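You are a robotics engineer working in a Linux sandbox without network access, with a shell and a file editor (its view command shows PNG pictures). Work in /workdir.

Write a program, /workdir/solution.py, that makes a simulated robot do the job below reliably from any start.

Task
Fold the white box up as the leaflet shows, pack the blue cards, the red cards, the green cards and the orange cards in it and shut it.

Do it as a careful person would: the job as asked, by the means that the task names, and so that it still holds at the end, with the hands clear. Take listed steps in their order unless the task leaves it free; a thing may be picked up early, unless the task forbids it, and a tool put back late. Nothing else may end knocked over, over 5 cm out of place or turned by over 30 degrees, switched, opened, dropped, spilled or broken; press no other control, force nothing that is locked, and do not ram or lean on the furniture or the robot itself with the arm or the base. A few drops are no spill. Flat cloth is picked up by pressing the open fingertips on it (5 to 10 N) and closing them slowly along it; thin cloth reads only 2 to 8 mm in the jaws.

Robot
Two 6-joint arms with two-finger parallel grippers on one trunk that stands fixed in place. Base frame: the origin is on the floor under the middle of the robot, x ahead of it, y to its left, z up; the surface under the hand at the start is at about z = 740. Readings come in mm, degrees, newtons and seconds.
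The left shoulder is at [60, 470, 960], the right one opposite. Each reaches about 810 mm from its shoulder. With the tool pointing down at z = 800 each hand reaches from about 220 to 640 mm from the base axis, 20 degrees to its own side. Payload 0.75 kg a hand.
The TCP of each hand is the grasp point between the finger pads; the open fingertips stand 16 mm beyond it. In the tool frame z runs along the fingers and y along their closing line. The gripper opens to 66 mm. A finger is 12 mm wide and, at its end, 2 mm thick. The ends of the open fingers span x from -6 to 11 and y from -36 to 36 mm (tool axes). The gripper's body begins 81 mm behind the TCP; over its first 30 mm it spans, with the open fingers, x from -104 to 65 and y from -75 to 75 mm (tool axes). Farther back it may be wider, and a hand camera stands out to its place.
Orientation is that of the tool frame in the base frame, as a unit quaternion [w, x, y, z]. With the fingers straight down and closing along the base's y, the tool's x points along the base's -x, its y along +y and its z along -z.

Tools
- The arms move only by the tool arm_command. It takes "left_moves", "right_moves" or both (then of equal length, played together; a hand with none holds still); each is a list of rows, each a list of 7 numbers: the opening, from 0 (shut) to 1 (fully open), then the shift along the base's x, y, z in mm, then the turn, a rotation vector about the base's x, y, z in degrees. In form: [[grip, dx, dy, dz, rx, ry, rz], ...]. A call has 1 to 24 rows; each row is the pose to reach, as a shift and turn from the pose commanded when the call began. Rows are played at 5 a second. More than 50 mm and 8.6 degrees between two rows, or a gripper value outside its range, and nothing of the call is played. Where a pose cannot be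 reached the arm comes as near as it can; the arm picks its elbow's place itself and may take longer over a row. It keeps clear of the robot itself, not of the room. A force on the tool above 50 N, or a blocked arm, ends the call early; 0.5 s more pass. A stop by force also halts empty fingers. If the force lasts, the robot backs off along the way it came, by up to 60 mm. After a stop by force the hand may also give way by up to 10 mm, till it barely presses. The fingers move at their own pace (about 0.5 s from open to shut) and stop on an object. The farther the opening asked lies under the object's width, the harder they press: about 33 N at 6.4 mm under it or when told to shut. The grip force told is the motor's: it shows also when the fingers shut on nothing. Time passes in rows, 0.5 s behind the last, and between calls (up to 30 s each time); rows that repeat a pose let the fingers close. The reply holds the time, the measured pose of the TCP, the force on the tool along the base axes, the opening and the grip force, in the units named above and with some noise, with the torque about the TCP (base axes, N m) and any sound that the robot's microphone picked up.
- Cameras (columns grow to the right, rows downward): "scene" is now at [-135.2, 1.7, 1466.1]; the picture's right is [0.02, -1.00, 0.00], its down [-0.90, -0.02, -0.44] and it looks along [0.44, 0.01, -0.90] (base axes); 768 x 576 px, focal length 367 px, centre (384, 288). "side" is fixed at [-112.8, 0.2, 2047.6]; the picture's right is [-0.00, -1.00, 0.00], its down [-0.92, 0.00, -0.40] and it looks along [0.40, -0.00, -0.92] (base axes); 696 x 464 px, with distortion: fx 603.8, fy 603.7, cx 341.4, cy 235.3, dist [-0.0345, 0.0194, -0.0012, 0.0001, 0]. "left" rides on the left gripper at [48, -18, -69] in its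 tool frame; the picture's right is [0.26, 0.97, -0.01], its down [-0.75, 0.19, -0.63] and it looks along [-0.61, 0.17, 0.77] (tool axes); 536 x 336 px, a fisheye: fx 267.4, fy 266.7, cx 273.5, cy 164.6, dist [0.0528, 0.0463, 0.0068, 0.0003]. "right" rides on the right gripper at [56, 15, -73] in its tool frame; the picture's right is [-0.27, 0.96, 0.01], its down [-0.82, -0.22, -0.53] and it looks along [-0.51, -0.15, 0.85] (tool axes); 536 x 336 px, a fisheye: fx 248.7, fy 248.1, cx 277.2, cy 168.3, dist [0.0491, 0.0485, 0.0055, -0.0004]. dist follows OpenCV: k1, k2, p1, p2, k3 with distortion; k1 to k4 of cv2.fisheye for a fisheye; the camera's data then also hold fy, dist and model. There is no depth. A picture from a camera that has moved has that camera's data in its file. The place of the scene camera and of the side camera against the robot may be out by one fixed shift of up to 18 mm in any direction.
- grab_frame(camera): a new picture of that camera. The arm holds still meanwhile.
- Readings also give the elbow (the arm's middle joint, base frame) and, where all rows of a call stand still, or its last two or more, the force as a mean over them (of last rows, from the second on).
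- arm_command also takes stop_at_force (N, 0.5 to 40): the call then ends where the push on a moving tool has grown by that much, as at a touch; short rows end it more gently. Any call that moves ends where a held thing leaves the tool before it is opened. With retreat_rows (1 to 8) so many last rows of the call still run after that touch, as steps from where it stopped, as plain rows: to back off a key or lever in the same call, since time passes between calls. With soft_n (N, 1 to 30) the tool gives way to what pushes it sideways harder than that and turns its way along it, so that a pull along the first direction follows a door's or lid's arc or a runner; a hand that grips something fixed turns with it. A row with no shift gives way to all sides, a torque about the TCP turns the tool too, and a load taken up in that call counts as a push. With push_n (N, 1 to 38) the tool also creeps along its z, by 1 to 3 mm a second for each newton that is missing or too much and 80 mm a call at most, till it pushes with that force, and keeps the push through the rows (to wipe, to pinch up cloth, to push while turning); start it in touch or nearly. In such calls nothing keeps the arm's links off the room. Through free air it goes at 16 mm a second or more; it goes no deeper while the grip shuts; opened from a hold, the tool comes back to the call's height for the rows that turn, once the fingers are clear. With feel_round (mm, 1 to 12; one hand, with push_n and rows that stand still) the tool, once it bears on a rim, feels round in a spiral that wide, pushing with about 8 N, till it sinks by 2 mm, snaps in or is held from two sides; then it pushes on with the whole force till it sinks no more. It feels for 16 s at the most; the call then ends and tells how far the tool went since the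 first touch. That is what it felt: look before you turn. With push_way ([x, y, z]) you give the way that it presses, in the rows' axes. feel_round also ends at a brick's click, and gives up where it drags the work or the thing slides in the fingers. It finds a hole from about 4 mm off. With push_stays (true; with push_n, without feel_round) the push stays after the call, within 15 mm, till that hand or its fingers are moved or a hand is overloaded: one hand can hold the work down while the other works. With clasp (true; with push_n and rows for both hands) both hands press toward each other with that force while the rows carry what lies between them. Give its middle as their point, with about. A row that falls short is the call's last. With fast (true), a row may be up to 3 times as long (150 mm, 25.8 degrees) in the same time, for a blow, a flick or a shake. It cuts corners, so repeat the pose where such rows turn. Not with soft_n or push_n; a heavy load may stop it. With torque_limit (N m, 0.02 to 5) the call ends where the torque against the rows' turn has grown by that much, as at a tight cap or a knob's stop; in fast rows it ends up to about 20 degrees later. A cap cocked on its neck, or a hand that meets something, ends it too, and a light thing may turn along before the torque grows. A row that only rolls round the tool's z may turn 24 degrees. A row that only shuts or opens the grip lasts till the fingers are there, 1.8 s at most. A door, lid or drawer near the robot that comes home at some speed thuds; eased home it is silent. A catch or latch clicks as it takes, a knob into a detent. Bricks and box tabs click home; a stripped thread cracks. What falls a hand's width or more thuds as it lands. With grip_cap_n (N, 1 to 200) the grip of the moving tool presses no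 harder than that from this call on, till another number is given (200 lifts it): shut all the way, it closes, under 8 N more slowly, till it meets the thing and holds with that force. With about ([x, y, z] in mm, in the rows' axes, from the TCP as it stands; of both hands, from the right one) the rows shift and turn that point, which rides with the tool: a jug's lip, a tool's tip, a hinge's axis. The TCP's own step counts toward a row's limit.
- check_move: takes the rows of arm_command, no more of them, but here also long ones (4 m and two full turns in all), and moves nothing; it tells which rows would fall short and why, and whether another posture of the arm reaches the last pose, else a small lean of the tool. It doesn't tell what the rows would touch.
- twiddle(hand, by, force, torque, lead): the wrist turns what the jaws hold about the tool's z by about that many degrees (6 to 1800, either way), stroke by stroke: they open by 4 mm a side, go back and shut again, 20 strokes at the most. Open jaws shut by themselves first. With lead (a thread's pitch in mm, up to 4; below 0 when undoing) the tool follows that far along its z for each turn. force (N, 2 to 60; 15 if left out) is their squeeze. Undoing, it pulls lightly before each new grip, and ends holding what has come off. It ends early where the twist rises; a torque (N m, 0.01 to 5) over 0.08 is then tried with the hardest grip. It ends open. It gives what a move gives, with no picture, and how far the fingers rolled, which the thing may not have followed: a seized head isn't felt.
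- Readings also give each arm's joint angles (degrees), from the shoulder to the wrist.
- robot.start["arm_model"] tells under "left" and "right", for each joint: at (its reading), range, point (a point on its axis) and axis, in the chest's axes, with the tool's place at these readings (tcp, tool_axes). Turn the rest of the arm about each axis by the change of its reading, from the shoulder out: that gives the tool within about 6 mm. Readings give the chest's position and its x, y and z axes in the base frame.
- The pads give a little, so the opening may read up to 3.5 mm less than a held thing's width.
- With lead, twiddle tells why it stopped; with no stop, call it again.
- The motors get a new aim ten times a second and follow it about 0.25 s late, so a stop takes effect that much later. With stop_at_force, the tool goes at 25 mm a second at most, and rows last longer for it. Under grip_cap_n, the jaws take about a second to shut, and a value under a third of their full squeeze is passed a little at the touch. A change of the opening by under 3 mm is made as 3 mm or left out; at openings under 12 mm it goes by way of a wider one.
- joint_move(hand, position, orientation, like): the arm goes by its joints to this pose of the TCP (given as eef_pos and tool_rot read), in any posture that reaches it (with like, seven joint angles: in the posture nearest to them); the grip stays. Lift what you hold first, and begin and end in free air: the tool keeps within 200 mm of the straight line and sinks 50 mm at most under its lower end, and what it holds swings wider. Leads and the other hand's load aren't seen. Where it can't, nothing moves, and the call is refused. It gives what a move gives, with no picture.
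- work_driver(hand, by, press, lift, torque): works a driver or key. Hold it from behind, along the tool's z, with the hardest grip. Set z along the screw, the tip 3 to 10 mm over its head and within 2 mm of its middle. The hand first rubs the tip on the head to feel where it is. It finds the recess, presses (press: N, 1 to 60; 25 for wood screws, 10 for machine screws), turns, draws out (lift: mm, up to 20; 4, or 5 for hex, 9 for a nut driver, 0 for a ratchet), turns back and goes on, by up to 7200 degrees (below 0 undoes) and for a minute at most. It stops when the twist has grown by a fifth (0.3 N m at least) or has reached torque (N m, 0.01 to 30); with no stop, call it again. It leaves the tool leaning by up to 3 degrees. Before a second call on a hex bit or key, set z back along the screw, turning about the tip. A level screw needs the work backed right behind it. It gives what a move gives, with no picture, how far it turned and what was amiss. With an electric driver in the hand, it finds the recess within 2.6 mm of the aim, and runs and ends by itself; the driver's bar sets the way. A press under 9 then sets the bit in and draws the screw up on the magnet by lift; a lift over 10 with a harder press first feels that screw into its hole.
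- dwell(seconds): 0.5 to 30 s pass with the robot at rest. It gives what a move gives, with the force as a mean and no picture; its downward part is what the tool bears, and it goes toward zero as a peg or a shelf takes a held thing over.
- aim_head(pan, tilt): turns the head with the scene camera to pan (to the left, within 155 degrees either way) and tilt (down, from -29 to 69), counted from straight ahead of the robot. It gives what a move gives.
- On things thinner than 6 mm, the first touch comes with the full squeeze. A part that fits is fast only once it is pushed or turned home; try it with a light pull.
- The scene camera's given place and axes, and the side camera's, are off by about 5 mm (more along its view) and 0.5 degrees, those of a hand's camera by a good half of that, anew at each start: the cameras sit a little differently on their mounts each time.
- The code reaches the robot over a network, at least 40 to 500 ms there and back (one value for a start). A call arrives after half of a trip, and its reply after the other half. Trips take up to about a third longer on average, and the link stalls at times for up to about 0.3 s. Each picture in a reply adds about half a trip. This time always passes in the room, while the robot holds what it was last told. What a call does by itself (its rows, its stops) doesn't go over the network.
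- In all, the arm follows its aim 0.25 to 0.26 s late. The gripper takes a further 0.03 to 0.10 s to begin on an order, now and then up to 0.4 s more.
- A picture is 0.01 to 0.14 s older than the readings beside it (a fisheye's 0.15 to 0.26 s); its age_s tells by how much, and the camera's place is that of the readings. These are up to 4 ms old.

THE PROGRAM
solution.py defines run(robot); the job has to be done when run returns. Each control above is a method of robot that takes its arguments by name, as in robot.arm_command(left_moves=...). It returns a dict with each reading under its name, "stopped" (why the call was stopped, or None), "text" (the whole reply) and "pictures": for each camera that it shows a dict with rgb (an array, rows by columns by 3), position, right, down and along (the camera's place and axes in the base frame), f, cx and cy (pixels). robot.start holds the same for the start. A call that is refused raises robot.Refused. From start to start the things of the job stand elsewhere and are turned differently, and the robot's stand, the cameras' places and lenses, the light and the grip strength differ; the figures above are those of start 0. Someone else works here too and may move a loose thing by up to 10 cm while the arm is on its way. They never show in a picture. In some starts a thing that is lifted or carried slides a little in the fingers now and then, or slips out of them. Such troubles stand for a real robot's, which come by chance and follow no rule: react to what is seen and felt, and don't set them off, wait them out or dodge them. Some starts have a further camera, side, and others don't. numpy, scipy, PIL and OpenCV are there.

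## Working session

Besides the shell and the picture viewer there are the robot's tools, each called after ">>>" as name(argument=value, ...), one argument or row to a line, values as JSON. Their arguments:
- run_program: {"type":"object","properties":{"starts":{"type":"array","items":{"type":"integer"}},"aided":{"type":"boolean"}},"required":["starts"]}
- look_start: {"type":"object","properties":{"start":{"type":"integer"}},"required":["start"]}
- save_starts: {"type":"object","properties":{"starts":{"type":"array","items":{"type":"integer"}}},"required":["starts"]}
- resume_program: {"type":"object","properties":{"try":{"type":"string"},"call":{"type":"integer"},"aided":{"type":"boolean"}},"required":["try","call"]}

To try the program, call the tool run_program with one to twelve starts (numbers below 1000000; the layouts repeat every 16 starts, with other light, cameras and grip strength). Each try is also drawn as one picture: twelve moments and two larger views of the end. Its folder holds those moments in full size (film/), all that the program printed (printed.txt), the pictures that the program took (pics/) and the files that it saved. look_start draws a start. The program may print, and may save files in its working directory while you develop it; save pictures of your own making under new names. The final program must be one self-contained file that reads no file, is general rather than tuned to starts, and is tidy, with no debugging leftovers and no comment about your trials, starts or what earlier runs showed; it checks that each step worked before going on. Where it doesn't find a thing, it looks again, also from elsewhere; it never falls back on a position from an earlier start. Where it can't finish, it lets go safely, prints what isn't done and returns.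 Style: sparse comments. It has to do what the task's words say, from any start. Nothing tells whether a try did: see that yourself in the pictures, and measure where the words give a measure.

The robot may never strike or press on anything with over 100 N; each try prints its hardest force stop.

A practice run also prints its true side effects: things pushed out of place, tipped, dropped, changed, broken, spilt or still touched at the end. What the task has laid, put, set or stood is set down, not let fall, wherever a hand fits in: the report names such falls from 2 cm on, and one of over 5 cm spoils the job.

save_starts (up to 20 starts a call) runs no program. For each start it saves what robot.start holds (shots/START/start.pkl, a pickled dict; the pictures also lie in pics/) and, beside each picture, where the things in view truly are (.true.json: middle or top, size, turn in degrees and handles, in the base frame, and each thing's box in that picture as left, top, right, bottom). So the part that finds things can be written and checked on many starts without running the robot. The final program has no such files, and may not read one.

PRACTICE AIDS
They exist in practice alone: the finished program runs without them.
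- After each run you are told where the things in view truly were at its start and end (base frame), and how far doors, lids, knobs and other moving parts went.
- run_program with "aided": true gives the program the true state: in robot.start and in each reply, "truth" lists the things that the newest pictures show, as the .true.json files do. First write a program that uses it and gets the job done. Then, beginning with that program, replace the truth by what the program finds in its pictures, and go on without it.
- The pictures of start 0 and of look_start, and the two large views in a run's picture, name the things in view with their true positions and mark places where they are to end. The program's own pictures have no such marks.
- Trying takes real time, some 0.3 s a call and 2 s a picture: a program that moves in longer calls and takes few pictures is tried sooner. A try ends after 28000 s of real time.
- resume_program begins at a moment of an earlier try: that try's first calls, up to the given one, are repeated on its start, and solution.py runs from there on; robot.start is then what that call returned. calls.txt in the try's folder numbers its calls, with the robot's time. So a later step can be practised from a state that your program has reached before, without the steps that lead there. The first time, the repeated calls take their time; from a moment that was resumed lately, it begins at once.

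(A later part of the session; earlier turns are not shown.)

```bash
cd /workdir && ls && wc -l src/* && cat src/e_steps.py
```

```text
build
dev
dry
lg
m
mkexp
mont.py
old
pics
runs
shots
smoke
solution.py
src
src_064
start0
sub.py
tr
  247 src/a_core.py
  375 src/b_vision.py
  136 src/b_y_packs.py
   88 src/c_rig.py
  455 src/d_job.py
  508 src/e_steps.py
 1809 total


# ----------------------------------------------------------------- the job

class Job(Bench):
    # panel: (width, angle to fold to, least angle at rest, place along the crease,
    #         stance of the folding hand, point and stance of the holding hand)
    FLAPS = {
        'far side': (49.2, 140, 55, -55, (6, -24, 90), (-45, -35), (-15, 30, 30)),
        'near side': (49.2, 140, 55, 50, (-6, -20, 90), (66, 66), (0, 35, 30)),
        'far wing': (41.9, 178, 75, 18, (6, 28, -90), (-45, 205), (-15, -30, -30)),
        'near wing': (41.9, 178, 75, 8, (-6, 20, -90), (78, 198), (0, -34, 0)),
        'flap': (41.0, 126, 42, 0, (0, 12, 0), (0, 143), (-5, -31, 0)),
    }
    # ear: (stance of the folding hand, point and stance of the holding hand)
    EARS = {
        'near front ear': ((2, -15, 90), (-58, 50), (0, 22, 90)),
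        'near back ear': ((2, 35, -90), (-56, -28), (0, -12, -90)),
        'far front ear': ((0, -25, 90), (60, 50), (0, 30, 90)),
        'far back ear': ((-12, 38, -90), (60, -25), (0, -18, -90)),
    }

    def steps(self):
        """Each step: what it is, how it is done, how it is checked, and what these two take."""
        def folds(action, names):
            return [(f'folding the {name}', action, self.is_folded, name) for name in names]

        return [('finding the box', self.calibrate, None),
                ('laying the box ready', self.lay_ready, None, -75, 30),
                *folds(self.fold_flap, ('far side', 'near side')),
                *folds(self.fold_ear, self.EARS),
                ('raising the front wall', self.raise_front, self.is_raised),
                ('locking the inner wall', self.lock_front, self.is_locked),
                *folds(self.fold_flap, ('far wing', 'near wing', 'flap')),
                *((f'packing the {colour} cards', self.pack, self.is_packed, colour)
                  for colour in HUES),
                ('lifting the back wall', self.raise_back, self.is_back_raised),
                ('shutting the lid', self.shut, self.is_shut)]

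    def insist(self, what, action, check, *args, tries=5):
        def attempt(call, *args):
            try:
                return call(*args) in (None, True)
            except (Trouble, self.rig.robot.Refused, ValueError, cv2.error) as trouble:
                print(f'{what}: {trouble}')
                DBG('TROUBLE', what, trouble, TRUTH())
                if call != self.let_go:
                    attempt(self.let_go)
                return False

        for _ in range(tries):
            smooth = attempt(action, *args)
            if attempt(check, *args) if check else smooth:
                CKPT(self, what)
                return
            DBG('AGAIN', what)
        raise Unfinished(what)

    def lay_ready(self, y=-75, spare=0, reach=(415, 426)):
        edge = np.polyval(self.table_edge, (y + 25) * self.lid_arm.side)
        self.slide_box(np.clip(edge + 108, *reach), y, spare)

    def is_folded(self, name):
        shapes = [{name: angle} for angle in range(0, 125, 4)]
        if name in self.FLAPS:
            self.look(shapes)
            return self.box.angles[name] > self.FLAPS[name][2]
        self.look(shapes, [{PANELS[name][0]: angle} for angle in range(58, 83, 4)])
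        return self.box.angles[name] > 70

    # --------------------------------------------- sides, wings and lid flap

    def on_panel(self, name, point, gap, force=(0, 0, 0), level=False):
        """The outer fingertip of the folding hand on a point.

        At the table's near edge the hand is held almost level: the inner fingertip
        then rests on the board and keeps the outer one from dropping over that edge.
        """
        stance = self.FLAPS[name][4]
        finger = np.sign(attitude(*stance)[:, 1] @ crease(name)[1])
        if level and name in self.tilts:
            stance = (-self.tilts[name], *stance[1:])
        return self.aim(point, stance, gap, finger, force)

    def pry(self, name, arm, holder):
        """Lifts a panel off the table by its cut edge."""
        def edge(height):
            return self.spot(name, np.degrees(np.arcsin(min(1, height / width))), width, place)

        def low(off, force=(0, 0, 0)):
            return self.on_panel(name, start + off * out, 58 + off, force, level=True)

        width, _, _, place, stance, *_ = self.FLAPS[name]
        (start, out, _), height = edge(0), width * sin(28)
        finger = np.sign(attitude(*stance)[:, 1] @ out)
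        squeeze = (22 if 'far' in name else 26) + 3.5 * min(2, self.slips[name])
        x, y, _ = apply(self.box.pose, start)
        if 'near' in name:
            self.tilts.setdefault(name, 2.7 if -14 < x - np.polyval(self.table_edge, y) < 22 else 6)
        self.move({arm: self.way(arm, low(7).moved(10 * UP))})
        self.move({arm: [low(7, -4 * UP), low(0, -6 * UP - 4 * out), low(0, -6 * UP - squeeze * out)],
                   holder: [holder.aim] * 5 + [self.push(holder, (squeeze - 8) * out - 30 * UP)]},
                  step=3)
        SHOW(self, 'in', arm, finger)
        first, risen, lift = self.tip(arm, finger), 0, 2
        for k in range(14):
            point, along, across = edge(max(0, risen) + 6.5)
            self.move({arm: [self.on_panel(name, point, 58, lift * across - squeeze * along)]}, 3)
            tip = self.tip(arm, finger)
            before, risen = risen, tip[2] - max(-1, first[2])
            slipped = (first - tip) @ out > 18
            if risen > height or slipped:
                break
            gain = risen - before if k else 0
            lift = np.clip(lift + min(1.8, 6 - 1.5 * gain), 2, 13)
        self.slips[name] += slipped
        if 'near' in name and (slipped or risen < 5):
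            tilt = self.tilts[name]
            self.tilts[name] = min(6, tilt + 1) if slipped else min(2.5, tilt - 0.7)
        SHOW(self, 'pried %d %.0f %s' % (k, lift, self.tilts.get(name, '')), arm, finger)
        (point, along, _), lower = edge(height), edge(height / 2)[0]
        self.move({arm: [self.on_panel(name, point, 58, -3 * along),
                         *(self.on_panel(name, lower + off * out, 64) for off in (2, 12))],
                   holder: [self.push(holder, -28 * UP)]}, step=8)
        self.locate()
        DBG('located', ERR(self))
        self.move({arm: [self.on_panel(name, lower + 12 * out, 64), low(7, -3 * UP)]}, step=8)

    def fold_flap(self, name):
        def arc(angle, force):
            point, along, across = self.spot(name, angle, width - 13 * (angle >= 80), place)
            push = across * min(1, angle / 100 + 0.2) - along * (angle < 50)
            return self.on_panel(name, point - 10 * UP * (angle < 80),
                                 np.interp(angle, (50, 135), (64, 24)), force * push)

        width, most, _, place, _, *held = self.FLAPS[name]
        arm, holder = [self.front_arm, self.lid_arm][::1 if 'side' in name else -1]
        if name in ('near wing', 'flap'):
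            self.slide_box(402, -170)
        else:
            self.lay_ready(-75 if 'side' in name else -125)
        start, out, _ = self.spot(name, 0, width, place)
        self.hold(holder, *held)
        if self.box.angles[name] < 9:
            self.pry(name, arm, holder)
        else:
            self.move({arm: self.way(arm, self.on_panel(name, start + 7 * out + 5 * UP, 64))})
        self.move({arm: [self.on_panel(name, start, 62, -3 * UP - 7 * out, level=True),
                         *(arc(a, 5) for a in np.linspace(18, most, 9))]}, step=6)
        SHOW(self, 'folded', arm)
        self.move({arm: [arc(a, 0) for a in np.linspace(most, most / 2 - 12, 6)]}, step=10)
        self.box.angles[name] = most / 2
        self.withdraw(arm, holder)

    # ------------------------------------------------------------------ ears

    def fold_ear(self, name):
        """Sweeps an ear round and pinches it flat on its side, so that it springs back square."""
        def at(angle, depth, gap, side, force=0):
            point, _, across = self.spot(name, angle, 33, 4 * s, depth, **{PANELS[name][0]: side})
< truncated lines 228-281 >
...e=3):
            reach = np.interp(front, (45, 80), (52, 44))
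            point, along, across = self.spot('top', top, reach, front=front)
            return self.aim(point + [0, 3.5, -9], (0, np.interp(front, (50, 90), (-22, -5)), 0), 64,
                            -1, force * across - 4 * along * (front < 45))

        arm, holder = self.front_arm, self.lid_arm
        self.lay_ready(-125)
        self.take_side()
        self.move({arm: self.way(arm, self.aim((0, -194, 12), (0, -22, 0), 64, -1))})
        self.move({holder: [self.on_side(-106, 0), self.on_side(-106, 0, 25)],
                   arm: [self.aim((0, -192, 0), (0, -22, 0), 64, -1)]}, step=6)
        self.work_against(holder, arm, [push(6, force=0), push(8, force=0)], 4)
        SHOW(self, 'under', arm, -1)
        self.move({holder: [self.on_side(-106, 0), self.on_side(-106, 0, force=28)]}, step=6)
        self.work_against(holder, arm, [push(a) for a in (15, 22, 30, 38)], 5)
        SHOW(self, 'lifted', arm, -1)
        self.work_against(holder, arm, [push(a, force=2) for a in range(50, 91, 10)], 8)
        for force in (5, 9, 13):
            self.work_against(holder, arm, [push(90, 32, force)], 4, 1)
            SHOW(self, 'broken', arm, -1)
            if self.tip(arm, -1)[1] > -55:
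                break
        self.crease_top(arm, holder)
        self.move({arm: self.rise(arm, 115)}, step=15)
        self.free_side()

    def crease_top(self, arm, holder):
        """Takes the inner wall, lays the front wall back by it and presses the two together."""
        def handle(front, lean, gap=0):
            point = self.spot('front', front, 49.3, 40, 0)[0]
            return self.aim(point + [0, 30 * sin(lean), 30 * cos(lean)], (0, lean, 0), gap)

        def press(top, lean, gap, force=0):
            point, _, across = self.spot('top', top, 32, 40, front=0)
            return self.aim(point, (0, lean, 0), gap, -1, force * across)

        self.work_against(holder, arm, [handle(72, 15, 40)], 8)
        self.move({arm: [handle(72, 15)]}, rest=3)
        SHOW(self, 'grip', arm)
        if arm.gap > 0.7:
            self.move({arm: [handle(a, 38 - 0.3 * a) for a in (60, 45, 30, 15, 0)]}, step=7)
            SHOW(self, 'laid', arm)
            self.move({arm: [press(130, 36, 14), press(145, 20, 26, 3), press(160, 5, 28, 6),
                             press(175, 0, 28, 8)]}, step=5, rest=1)
            SHOW(self, 'over', arm, -1)
            self.move({arm: [press(top, 0, 38) for top in (170, 145, 120, 90)]}, step=8)
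            self.box.angles.update(front=20, top=82, inner=4)

    def is_raised(self):
        self.look(self.FRONTS)
        return self.box.angles['front'] > 10 and self.box.angles['top'] > 60

    def lock_front(self):
        """Rolls the inner wall over the ears while both sides are kept upright."""
        arm, holder = self.front_arm, self.lid_arm
        self.lay_ready(-125)
        self.take_side()
        self.square_corner(arm, holder)
        if self.roll_in(arm, holder) and self.flatten(arm, holder):
            self.press_home(arm)
        self.move({arm: [self.push(arm, -8 * UP)]}, grip_cap_n=200)
        self.free_side()
        self.move({arm: [arm.aim.moved(3 * UP), arm.aim.moved(3 * UP, gap=OPEN)]}, rest=3)
        self.move({arm: self.rise(arm, 100)}, step=10)

    def square_corner(self, arm, holder):
        """One finger stands the far side up, the other the front wall, whose top traps the ears."""
        def corner(u, angle, inward=0, forward=0):
            _, v, z = self.spot('front', angle, 49.3, depth=0)[0]
            return self.aim((u, v - 7.5, z - 19), (0, 0, -40), 64, -1, (-inward, forward, 0))

        self.move({arm: self.way(arm, self.aim((100, -146, 8), (0, 0, -40), 64, -1), 100)})
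        self.work_against(holder, arm, [corner(100, 28), corner(99, 40, 0, 2.5),
                                        corner(98, 52, 0, 3.5), corner(73, 52, 6, 3.5)], 5, 1)
        SHOW(self, 'side', arm, 1)
        self.work_against(holder, arm, [corner(73, 70, 4.5, 8), corner(73, 90, 3, 10)], 5, 1)
        SHOW(self, 'corner', arm, -1)
        self.work_against(holder, arm, [
            corner(73, 90, 0, 8), self.aim((73, -87, 32), (-24, -25, -50), 66, -1, (0, 8, 0)),
            self.aim((71, -83.5, 32), (0, -38, 0), 66, -1, (0, 8, 0))], 6)
        SHOW(self, 'swung', arm, -1)

    def roll_in(self, arm, holder):
        """One finger backs the front wall while the other turns the inner wall down onto it."""
        def roll(v, z, forward, down):
            span = v + 83.5, max(0, z - 31)
            return self.aim((70, v, z), (0, -heading(span), 0), norm(span), 1, (0, forward, -down))

        self.work_against(holder, arm, [roll(-48, 68, 8, 0), roll(-49.5, 54, 7.5, 2)], 5, 1)
        SHOW(self, 'backed', arm, 1)
        self.work_against(holder, arm, [roll(-49, 44, 7, 7), roll(-51, 36, 5, 9),
                                        roll(-55, 29, 3, 7)], 4, 1)
        SHOW(self, 'rolled', arm, 1)
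        return self.tip(arm, 1)[2] < 42 and arm.gap < 42

    def flatten(self, arm, holder):
        """Squeezes the inner wall upright by its edge; rocking eases its tabs over the floor."""
        def foot(lean, gap, force, height=3):
            aim = self.aim((26, width - 82, height), (0, lean, 0), max(gap, width + 0.3 * lean), 1)
            return aim.moved(gap=gap, force=-force * UP)

        for _ in range(9):
            width = min(arm.gap, 28)
            for force in (9, 14, 20):
                self.work_against(holder, arm, [foot(12, width + 12, force)], 5)
                SHOW(self, 'low', arm, 1)
                if self.tip(arm, 1)[2] < 5:
                    break
            width = np.clip(width - 3, 9, 23)
            self.move({arm: [foot(12, width + 4, 8)] * 2 + [foot(12, 0, 8)]}, step=5, rest=2)
            SHOW(self, 'sq', arm, 1)
            width = max(9, arm.gap - 6)
            self.move({arm: [foot(lean, 0, 3, 6.5 - lean / 4) for lean in range(10, -1, -1)]}, rest=1)
            SHOW(self, 'rock', arm, 1)
            if arm.gap < 10:
                return arm.gap > 5
        return False

    def press_home(self, arm):
        """Pinches the double wall and strokes it down till the tabs click into their slots."""
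        def wall(height, gap, force=0):
            return self.aim((26, -78.2, height), (0, 0, 0), gap, force=-force * UP)

        self.move({arm: [wall(5, 0)]}, rest=5, grip_cap_n=6)
        SHOW(self, 'eased', arm)
        for squeeze in (10, 18, 200):
            self.move({arm: [arm.aim.moved(2 * UP, gap=14)]}, rest=2)
            self.move({arm: [wall(24, 14)]}, step=6)
            self.move({arm: [wall(24, 0)]}, rest=4, grip_cap_n=squeeze)
            for force in (14, 22, 29, 35, 40):
                self.move({arm: [wall(21, 0, force)]}, rest=2)
                SHOW(self, 'push %d %d' % (squeeze, force), arm)
                if self.rig.clicks >= 2 or self.tip(arm)[2] < 15:
                    break
            self.move({arm: [wall(self.tip(arm)[2], 0)]})
            if self.rig.clicks >= 2:
                break
        self.box.angles.update({'front': 90, 'top': 84, 'inner': 96,
                                'near side': 90, 'far side': 90})

    def is_locked(self):
        self.look(self.FRONTS, *([{f'{end} side': a} for a in range(62, 95, 4)] for end in ENDS))
        if self.box.angles['front'] < 80:
            self.rig.clicks = 0
        return self.rig.clicks > 0

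    # --------------------------------------------------------------- packing

    def pack(self, colour):
        """The packs go in two stacks of two."""
        self.lay_ready(-25, reach=(400, 418))
        self.find_packs()
        below = [apply(inv(self.box.pose), pack.place + UP * pack.size[2])
                 for pack in self.packed.values()]
        u = (-40, 40, 40, -40)[len(below)]
        level = max([BOARD] + [top[2] for top in below if top[0] * u > 0])
        goal = frame(apply(self.box.pose, (u, 6, level)), rot(UP * heading(self.box.pose[:, 1])))
        self.carry_pack(colour, goal, 64)
        self.packed[colour] = self.packs.pop(colour)

    def is_packed(self, colour):
        self.park()
        view = self.locate()
        KEEP('packed', view=view, box=self.box, colour=colour, packed=self.packed)
        pack = self.packed.pop(colour, None)
        if pack and shows_colour(view, self.box, pack, colour):
            self.packed[colour] = pack
            DBG('lies', PERR(self, colour, pack))
        return colour in self.packed

    # ------------------------------------------------------------------- lid

    LIDS = [{'back': back, 'lid': lid, 'flap': 90 if lid > 70 else 60} for back, lid in (
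        *product(range(0, 49, 8), (0, 20, 35)), *product(range(44, 77, 8), range(44, 61, 4)),
        (82, 62), (86, 76), (87, 80), (87, 84), (88, 88), (88, 93))]

    def raise_back(self):
        """Breaks the back wall's crease by lifting the lid by its flap."""
        def by_flap(angle, force=0, gap=0):
            point, _, across = self.spot('back', angle, 202, depth=0)
            lean = 20 - 0.7 * angle
            return self.aim(point + [0, 20 * sin(lean), 20 * cos(lean)], (0, lean, 0), gap,
                            force=force * across)

        arm, holder = self.lid_arm, self.front_arm
        self.lay_ready(-25, reach=(400, 418))
        stack = max(pack.place[2] + pack.size[2] for pack in self.packed.values())
        self.hold(holder, (-40, -15), (-10, -30, 0), 0, 22, stack - self.box.pose[2, 3])
        self.move({arm: self.way(arm, by_flap(0, gap=44), 110)})
        self.move({arm: [by_flap(0)]}, rest=2)
        expect(arm.gap > 0.7, 'the flap is not between the fingers')
        self.move({arm: [by_flap(a, 1) for a in range(10, 61, 10)]}, step=12)
        SHOW(self, 'raised', arm)
        self.move({arm: [by_flap(a) for a in (50, 40, 30, 22)]}, step=14)
        self.move({arm: [arm.aim.moved(gap=60)]}, rest=2)
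        self.box.angles['back'] = 18
        self.withdraw(arm, holder, height=135)

    def is_back_raised(self):
        self.look(self.LIDS)
        return self.spot('lid', self.box.angles['lid'], 153)[0][2] > 35

    def behind(self, back, lid, force=(0, 0, 0), off=0):
        """One fingertip on the lid's outside; once that leans in, the other backs the box."""
        if back + lid < 89:
            edge = self.spot('lid', lid, 153, back=back)[0]
            return self.aim(edge + [0, off - 4, -22], (0, 40, 0), np.clip(edge[2] - 80, 0, 64), -1)
        point = self.spot('lid', lid, 55, depth=-3 - off, back=back)[0]
        lean = np.degrees(np.arccos(max(cos(40), (83.5 - point[1]) / 64)))
        return self.aim(point, (0, lean, 0), 64, -1, force)

    def before(self, v, z, lean, force=(0, 0, 0)):
        """Both fingertips side by side, coming from the front with their leading corners."""
        return self.aim((0, v - 5 * cos(lean), z - 10 * sin(lean)), (0, -lean, 90), 60, force=force)

    def shut(self):
        """Pushes the lid over and tucks its flap in; the hands take turns at backing the box."""
        arm, helper = self.lid_arm, self.front_arm
        back, lid = self.box.angles['back'], self.box.angles['lid']
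        self.move({arm: [self.behind(back, lid, off=45).moved(70 * UP)],
                   helper: [self.before(-125, 130, 45), self.before(-115, 75, 45)]}, step=30)
        self.confirm()
        if back + lid < 166:
            self.push_over(arm, helper, back, min(lid, 58))
            self.tuck(arm, helper)
        self.move({helper: [self.before(-50, 105, 35)]})
        self.move({helper: [self.before(-50, 72, 35, -2 * UP)]}, step=6)
        self.move({arm: [self.behind(90, 64, off=40)]}, step=10)
        for force in (3, 6, 10):
            self.move({helper: [self.before(-50, 58, 35, -force * UP)]}, step=3, rest=1)
            SHOW(self, 'shut', helper)
            if not 55 < self.tip(helper)[2] < 62:
                break
        self.move({helper: [self.before(-50, z, 35) for z in (60, 75, 100)]}, step=6)
        self.box.angles.update(self.LIDS[-1])

    def push_over(self, arm, helper, back, lid):
        behind = self.behind
        self.move({arm: [behind(back, lid, off=45)], helper: [self.before(-95, 42, 45)]})
        self.move({helper: [self.before(-84, 42, 45)]}, step=4)
        self.move({arm: [behind(a, lid) for a in (*np.arange(back, 85, 10), 88, 90)]}, step=12)
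        self.move({arm: [behind(90, a, (0, -2.5 * cos(a), -2.5 * sin(a)))
                         for a in np.linspace(lid, 64, 7)]}, step=5)
        SHOW(self, 'ajar', arm, -1)
        self.move({helper: [self.before(-125, 50, 45), self.before(-130, 100, 25)]})
        self.box.angles.update(back=90, lid=59, flap=60)

    def tuck(self, arm, helper):
        """Bends the flap down and takes it in behind the front wall; the lid comes along."""
        def glance(lids, flaps):
            self.move({helper: [self.before(-115, 125, 20)]}, rest=2)
            self.measure([self.rig.view('scene'), self.rig.view(helper.hand)],
                         [{'back': 90 - a, 'lid': lid + a} for a in (0, 5) for lid in lids],
                         [{'flap': flap} for flap in flaps])
            return map(self.box.angles.get, ('back', 'lid', 'flap'))

        def on_flap(lid, flap, force):
            _, v, z = self.spot('flap', flap, 36, 0, -3, lid=lid)[0]
            return self.before(v, max(58, z), 20, (0, force, 0))

        back, lid, flap = glance(range(48, 69), range(30, 71, 5))
        ajar = back + lid - 86
        self.move({helper: [on_flap(lid, flap - 25, 0)]})
        self.move({helper: [*map(on_flap, [lid] * 6, np.linspace(flap, 104, 6), np.arange(0, 4, 0.7))],
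                   arm: [self.behind(90, ajar, (0, -1 - 0.6 * k, -2)) for k in range(6)]}, rest=1)
        SHOW(self, 'tuck', helper)
        self.move({helper: [on_flap(a, 108, 3.5) for a in np.linspace(lid, 166 - back, 6)],
                   arm: [*(self.behind(90, a, (0, -4, -3)) for a in np.linspace(ajar, 79, 6)),
                         self.behind(90, 82, (0, -4, -4))]}, rest=2)
        SHOW(self, 'in', helper)
        self.move({helper: [self.before(-80, 60, 20), self.before(-95, 70, 20)],
                   arm: [self.behind(90, 82, -4 * UP)]}, step=8)
        self.box.angles.update(back=90, lid=80, flap=95)
        back, lid, flap = glance(range(72, 88), (40, 50, 55, 60, 95))
        expect(back + lid > 166.5 and flap > 72, 'the flap did not go in')

    def is_shut(self):
        self.look(self.LIDS)
        return self.box.angles['back'] + self.box.angles['lid'] > 177


def run(robot):
    job = Job(robot)
    steps = job.steps()
    try:
        while steps:
            job.insist(*steps[0])
            steps.pop(0)
    except Unfinished:
        print('Not done:', ', '.join(step[0] for step in steps))
    try:
        job.park()
    except Trouble as trouble:
        print(f'parking the hands: {trouble}')
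```

```bash
cd /workdir && cat src/a_core.py src/c_rig.py; cat build; cat dev/e27.py
```

```text
"""Fold the white mailer box, pack the four card packs in it and shut it.

Lengths are in mm, angles in degrees, forces in N.  The box frame has u away
from the robot, v toward the lid and z up from the table; it is mirrored where
the lid lies to the right, so that one set of moves serves both ways round.
"""
import re
from itertools import product

import cv2
import numpy as np
from scipy.optimize import least_squares, linear_sum_assignment
from scipy.spatial.transform import Rotation

HANDS = ('left', 'right')
UP = np.array([0.0, 0.0, 1.0])
TABLE_Z = 740.0
OPEN = 66.0
TIP = np.array([3.2, 0.0, 16.0])
WRIST = np.array([0.0, 0.0, -200.0])
inv = np.linalg.inv
norm = np.linalg.norm


class Trouble(Exception):
    """An attempt that went wrong."""


class Unfinished(Exception):
    """A step that could not be done."""


def expect(condition, complaint):
    if not condition:
        raise Trouble(complaint)


# ---------------------------------------------------------------- geometry

def sin(a):
    return np.sin(np.radians(a))


def cos(a):
    return np.cos(np.radians(a))


def heading(v):
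    return np.degrees(np.arctan2(v[1], v[0]))


def wrap(a, period=360):
    return (a + period / 2) % period - period / 2


def unit(v):
    v = np.asarray(v, float)
    return v / (norm(v, axis=-1, keepdims=True) + 1e-12)


def rot(vector):
    return Rotation.from_rotvec(vector, degrees=True).as_matrix()


def turn_of(matrix):
    return Rotation.from_matrix(matrix).as_rotvec(degrees=True)


def frame(position=(0, 0, 0), axes=np.eye(3)):
    out = np.eye(4)
    out[:3, :3] = axes
    out[:3, 3] = position
    return out


def squared_up(columns):
    u, _, v = np.linalg.svd(np.array(columns, float).T)
    return u @ v


def apply(pose, points):
    return np.asarray(points, float) @ pose[:3, :3].T + pose[:3, 3]


def nudge(twist, pivot):
    axes = rot(twist[3:])
    return frame(twist[:3] + pivot - axes @ pivot, axes)


def difference(a, b):
    return np.r_[a[:3, 3] - b[:3, 3], turn_of(a[:3, :3] @ b[:3, :3].T)]


def attitude(lean_u, lean_v, spin):
    """Tool axes for a hand leaning that way; at spin 0 its camera is on the -u side."""
    z = -unit([sin(lean_u) / cos(lean_u), sin(lean_v) / cos(lean_v), 1])
    y = unit(np.cross(z, [-cos(spin), -sin(spin), 0]))
    return np.array([np.cross(y, z), y, z]).T


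def read_pose(reply, hand):
    w, x, y, z = reply[hand + '_tool_rot']
    return frame(reply[hand + '_eef_pos'], Rotation.from_quat([x, y, z, w]).as_matrix())


class Aim:
    """A tool pose with an opening, and the force and upright torque that the tips exert there."""

    def __init__(self, pose, gap, force=(0, 0, 0), twist=0):
        self.pose, self.gap, self.force, self.twist = pose, gap, np.array(force, float), twist

    @classmethod
    def at(cls, where, point, stance, gap, finger=0, force=(0, 0, 0)):
        """Puts a fingertip (finger: its side on the tool's y) on a point of a frame."""
        axes = attitude(*stance)
        tip = TIP + [0, finger * gap / 2, 0]
        local = frame(point - axes @ tip + UP * 5 * abs(axes[2, 0]), axes)
        mirror = np.diag([1, np.sign(np.linalg.det(where)), 1, 1])
        return cls(where @ local @ mirror, gap, where[:3, :3] @ force)

    def moved(self, shift=(0, 0, 0), gap=None, force=(0, 0, 0)):
        return Aim(frame(shift) @ self.pose, self.gap if gap is None else gap, force)

    def numbers(self):
        """Place, tilt from straight down and spin about the tool's own axis."""
        z = self.pose[:3, 2]
        tilt = unit(np.cross(z, UP)) * np.degrees(np.arctan2(norm(z[:2]), -z[2]))
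        return np.r_[self.pose[:3, 3], tilt[:2], heading(-rot(-tilt) @ self.pose[:3, 0])]

    def toward(self, other, t):
        a, b = (np.r_[aim.numbers(), aim.gap, aim.force, aim.twist] for aim in (self, other))
        n = a + (b - a) * t
        return Aim(frame(n[:3], rot([*n[3:5], 0]) @ attitude(0, 0, n[5])), n[6], n[7:10], n[10])


# -------------------------------------------------------------------- arms

class Arm:
    """Kinematics of one arm, with its sag, friction and softness."""

    JOINTS = [0, 1, 3, 4, 5, 6]
    FRICTION = np.array([0.25, 0.75, 0.43, 0.17, 0.17, 0.33])
    SOFTNESS = np.degrees(1e-3) / np.array([95.0, 265.0, 220.0, 60.0, 75.0, 20.0])

    def __init__(self, start, hand):
        model = start['arm_model'][hand]
        chest = np.array(start['chest position'])
        self.hand = hand
        self.side = 1 if hand == 'left' else -1
        self.home = np.array(model['at'])[self.JOINTS]
        self.points = np.array(model['point'])[self.JOINTS] + chest
        self.axes = unit(np.array(model['axis'])[self.JOINTS])
        self.limits = np.array(model['range'])[self.JOINTS]
        self.tool = frame(model['tcp'] + chest, squared_up(model['tool_axes']))
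        self.offset = np.zeros(6)
        self.mount = np.eye(4)
        self.trim = np.zeros(6)
        self.sense = np.zeros(6)
        self.read(start)
        self.q = self.measured
        self.aim = Aim(self.forward(self.q), self.gap)
        self.command = self.forward(self.q - 0.72 * self.sag(*self.chain(self.q)[:2]))

    def chain(self, q):
        """Tool pose, Jacobian and the joints' places."""
        turns = rot(self.axes * (q - self.home)[:, None])
        axes, points = np.empty((6, 3)), np.empty((6, 3))
        turned, shift = np.eye(3), np.zeros(3)
        for j in range(6):
            axes[j], points[j] = turned @ self.axes[j], turned @ self.points[j] + shift
            turned = turned @ turns[j]
            shift = points[j] - turned @ self.points[j]
        pose = frame(shift, turned) @ self.tool
        return pose, np.vstack([np.cross(axes, pose[:3, 3] - points).T, axes.T]), points

    def forward(self, q):
        return self.chain(q)[0]

    def inverse(self, pose, q):
        for _ in range(40):
            now, jacobian, _ = self.chain(q)
            error = difference(pose, now)
            if abs(error).max() < 0.01:
                return q
            error[3:] = np.radians(error[3:])
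            step = np.degrees(np.linalg.solve(jacobian, error))
            q = q + step * min(1, 20 / abs(step).max())
        return None

    @staticmethod
    def sag(pose, jacobian):
        hand = -np.cross(jacobian[3:].T, pose[:3, 2])[:, 2]
        wrist = (-jacobian[2] - 200 * hand) / 300
        return np.array([0, 0.9 * wrist[1] - 0.3 * wrist[2] + 0.25 * hand[1],
                         0.7 * wrist[2], 0.55 * hand[3], 0.5 * hand[4], 0])

    def read(self, reply):
        self.reading = read_pose(reply, self.hand)
        self.angles = list(reply[self.hand + '_joint angles'])
        rough = np.array(self.angles)[self.JOINTS]
        finer = self.inverse(self.reading, rough)
        self.measured = rough if finer is None else finer
        self.gap = reply[self.hand + '_finger_gap']

    @property
    def pose(self):
        return self.forward(self.measured + self.offset)

    def span(self, pose):
        return apply(pose, WRIST) - self.points[1]

    def eased(self, pose):
        """The pose, leaned a little toward the shoulder where the arm would be stretched out."""
        axis = np.cross(pose[:3, :3] @ (TIP - WRIST), unit(self.span(pose)))
        lean = np.clip(np.degrees((norm(self.span(pose)) - 573) / norm(axis)), 0, 8)
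        return nudge(np.r_[0, 0, 0, unit(axis) * lean], apply(pose, TIP)) @ pose

    def strain(self, aim):
        """Zero for an easy pose; grows toward the ends of the reach and of the joints."""
        reach = norm(self.span(aim.pose))
        q = self.inverse(aim.pose, self.home) if reach < 590 else None
        if q is None:
            return 1000.0
        room = min(np.delete(q - self.limits[:, 0], 2).min(), (self.limits[:, 1] - q).min())
        return 3 * (max(0, reach - 560) + max(0, 25 - room) + max(0, 30 - q[4]))

    def rows(self, aims, step):
        """The way through these aims, cut into short rows."""
        rows, last = [], self.aim
        for aim in aims:
            change = aim.numbers() - last.numbers()
            count = 1 + int(max(norm(change[:3]) / step, norm(change[3:]) / 6.5,
                                norm(aim.force - last.force) / 8))
            rows += [last.toward(aim, (k + 1) / count) for k in range(count)]
            last = aim
        return rows

    def order(self, aim):
        """The pose to command next so that the tool truly follows the aim."""
        q = self.inverse(self.eased(aim.pose), self.q)
        expect(q is not None, f'a place is out of reach of the {self.hand} arm')
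        self.sense = np.clip(self.sense + (q - self.q) / 0.2, -1, 1)
        self.q, self.aim = q, aim
        pose, jacobian, _ = self.chain(q)
        load = np.r_[aim.force, np.cross(pose[:3, :3] @ TIP, aim.force) + aim.twist * UP]
        return self.forward(q - self.offset - self.sag(pose, jacobian) + self.trim
                            + self.FRICTION * self.sense + self.SOFTNESS * (load @ jacobian))


# --------------------------------------------------------------- the robot

class Rig:
    """Moves both arms and takes pictures, in one calibrated frame."""

    def __init__(self, robot):
        self.robot = robot
        self.arms = {hand: Arm(robot.start, hand) for hand in HANDS}
        self.head_error = np.eye(4)
        self.clicks = 0

    def take(self, reply):
        self.clicks += reply['text'].count('click')
        for arm in self.arms.values():
            arm.read(reply)
        return reply

    def move(self, paths, step=25.0, rest=0, **options):
        """Plays lists of aims for one arm or both."""
        rows = {arm: arm.rows(aims, step) for arm, aims in paths.items()}
        length = max(map(len, rows.values())) + rest
        rows = {arm: aims + aims[-1:] * (length - len(aims)) for arm, aims in rows.items()}
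        done = 0
        while done < length:
            stop = self.play({arm: aims[done:done + 24] for arm, aims in rows.items()}, options)
            if not stop:
                done += 24
                continue
            row = re.search(r'row (\d+)', stop)
            done = min(length, done + (max(1, int(row[1])) if row else 1))
            aims = {arm: rows[arm][done - 1] if arm in rows else arm.aim
                    for arm in self.arms.values()}
            self.regain()
            expect('left the tool' in stop, stop)
            self.move({arm: [aim] for arm, aim in aims.items()}, step)

    def play(self, rows, options):
        """One call; returns why it ended early, if it did."""
        try:
            poses = {arm: [*map(arm.order, aims)] for arm, aims in rows.items()}
            moves = {arm.hand + '_moves': [
                [float(np.clip(aim.gap / OPEN, 0, 1)), *difference(pose, arm.command).tolist()]
                for aim, pose in zip(aims, poses[arm])] for arm, aims in rows.items()}
            reply = self.take(self.robot.arm_command(**moves, **options))
        except (Trouble, self.robot.Refused) as refusal:
            return f'refused: {refusal}'
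        for arm in rows:
            arm.command = poses[arm][-1]
        short = re.search(r'.*out of reach.*', reply['text'])
        return reply['stopped'] or short and short[0]

    def regain(self):
        """After a stop, gives both arms a known command again, where they stand."""
        for arm in self.arms.values():
            arm.q = arm.measured + arm.offset
            arm.command = arm.order(Aim(arm.pose, arm.aim.gap))
            x, y, z, w = Rotation.from_matrix(arm.command[:3, :3]).as_quat().tolist()
            try:
                self.take(self.robot.joint_move(
                    hand=arm.hand, position=arm.command[:3, 3].tolist(),
                    orientation=[w, x, y, z], like=arm.angles))
            except self.robot.Refused:
                arm.command = arm.reading

    def settle(self, arm, tolerance=1.0):
        """In free air, trims the command till the tool is on its aim."""
        for _ in range(3):
            if norm(difference(arm.pose, arm.aim.pose)[:3]) < tolerance:
                return
            error = arm.q - arm.measured - arm.offset
            arm.trim = np.clip(arm.trim + 0.7 * error, -1.5, 1.5)
            arm.sense = np.clip(arm.sense + error / 0.15, -1, 1)
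            self.move({arm: [arm.aim]})

    def picture(self, camera):
        return View(self.robot.grab_frame(camera=camera)['pictures'][camera])

    def view(self, camera):
        view = self.picture(camera)
        if camera in HANDS:
            arm = self.arms[camera]
            view.pose = arm.pose @ arm.mount @ inv(arm.reading) @ view.pose
            view.pivot, view.doubt = arm.pose[:3, 3], (1.5, 0.4)
        else:
            view.pose = self.head_error @ view.pose
        return view
#!/usr/bin/env python3
# ./build            -> final solution.py (debug lines stripped)
# ./build e3 [RUN:ckpt] -> dev build with dev/hook.py and dev/e3.py (main(job, resumed)); prints try/call to resume
import sys,glob,re,zlib,base64,pickle,os
os.chdir('/workdir')
src=''.join(open(f).read() for f in sorted(glob.glob('src/*.py')))
open('dev/lib.py','w').write(src+open('dev/hook.py').read().replace("open('log.txt', 'w')","__import__('sys').stdout"))
if len(sys.argv)==1:
    src=''.join(l for l in src.splitlines(True) if not re.match(r'\s*(DBG|SHOW|CKPT|PIC|KEEP)\(',l))
else:
    res=None
    if len(sys.argv)>2:
        r,c=sys.argv[2].split(':'); d=sorted(glob.glob(f'runs/{r}' if '_' in r else f'runs/{r}_*'))[-1]; b=open(f'{d}/ck_{c}.pkl','rb').read()
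        res=(c,base64.b64encode(zlib.compress(b)).decode()); print('resume',d,'call',pickle.loads(b)[0])
    src+=open('dev/hook.py').read()+'RESUME = %r\n'%(res,)+'UNTIL = %r\nTRIES = %s\n'%(os.environ.get('UNTIL'),os.environ.get('TRIES',3))+open('dev/prim.py').read()+open(f'dev/{sys.argv[1]}.py').read()
compile(src,'solution.py','exec')
open('solution.py','w').write(src)
def main(job, resumed):
    job.slips = dict.fromkeys(PANELS, 2)
    job.insist('folding the near side', job.fold_flap, job.is_folded, 'near side', tries=1)
```

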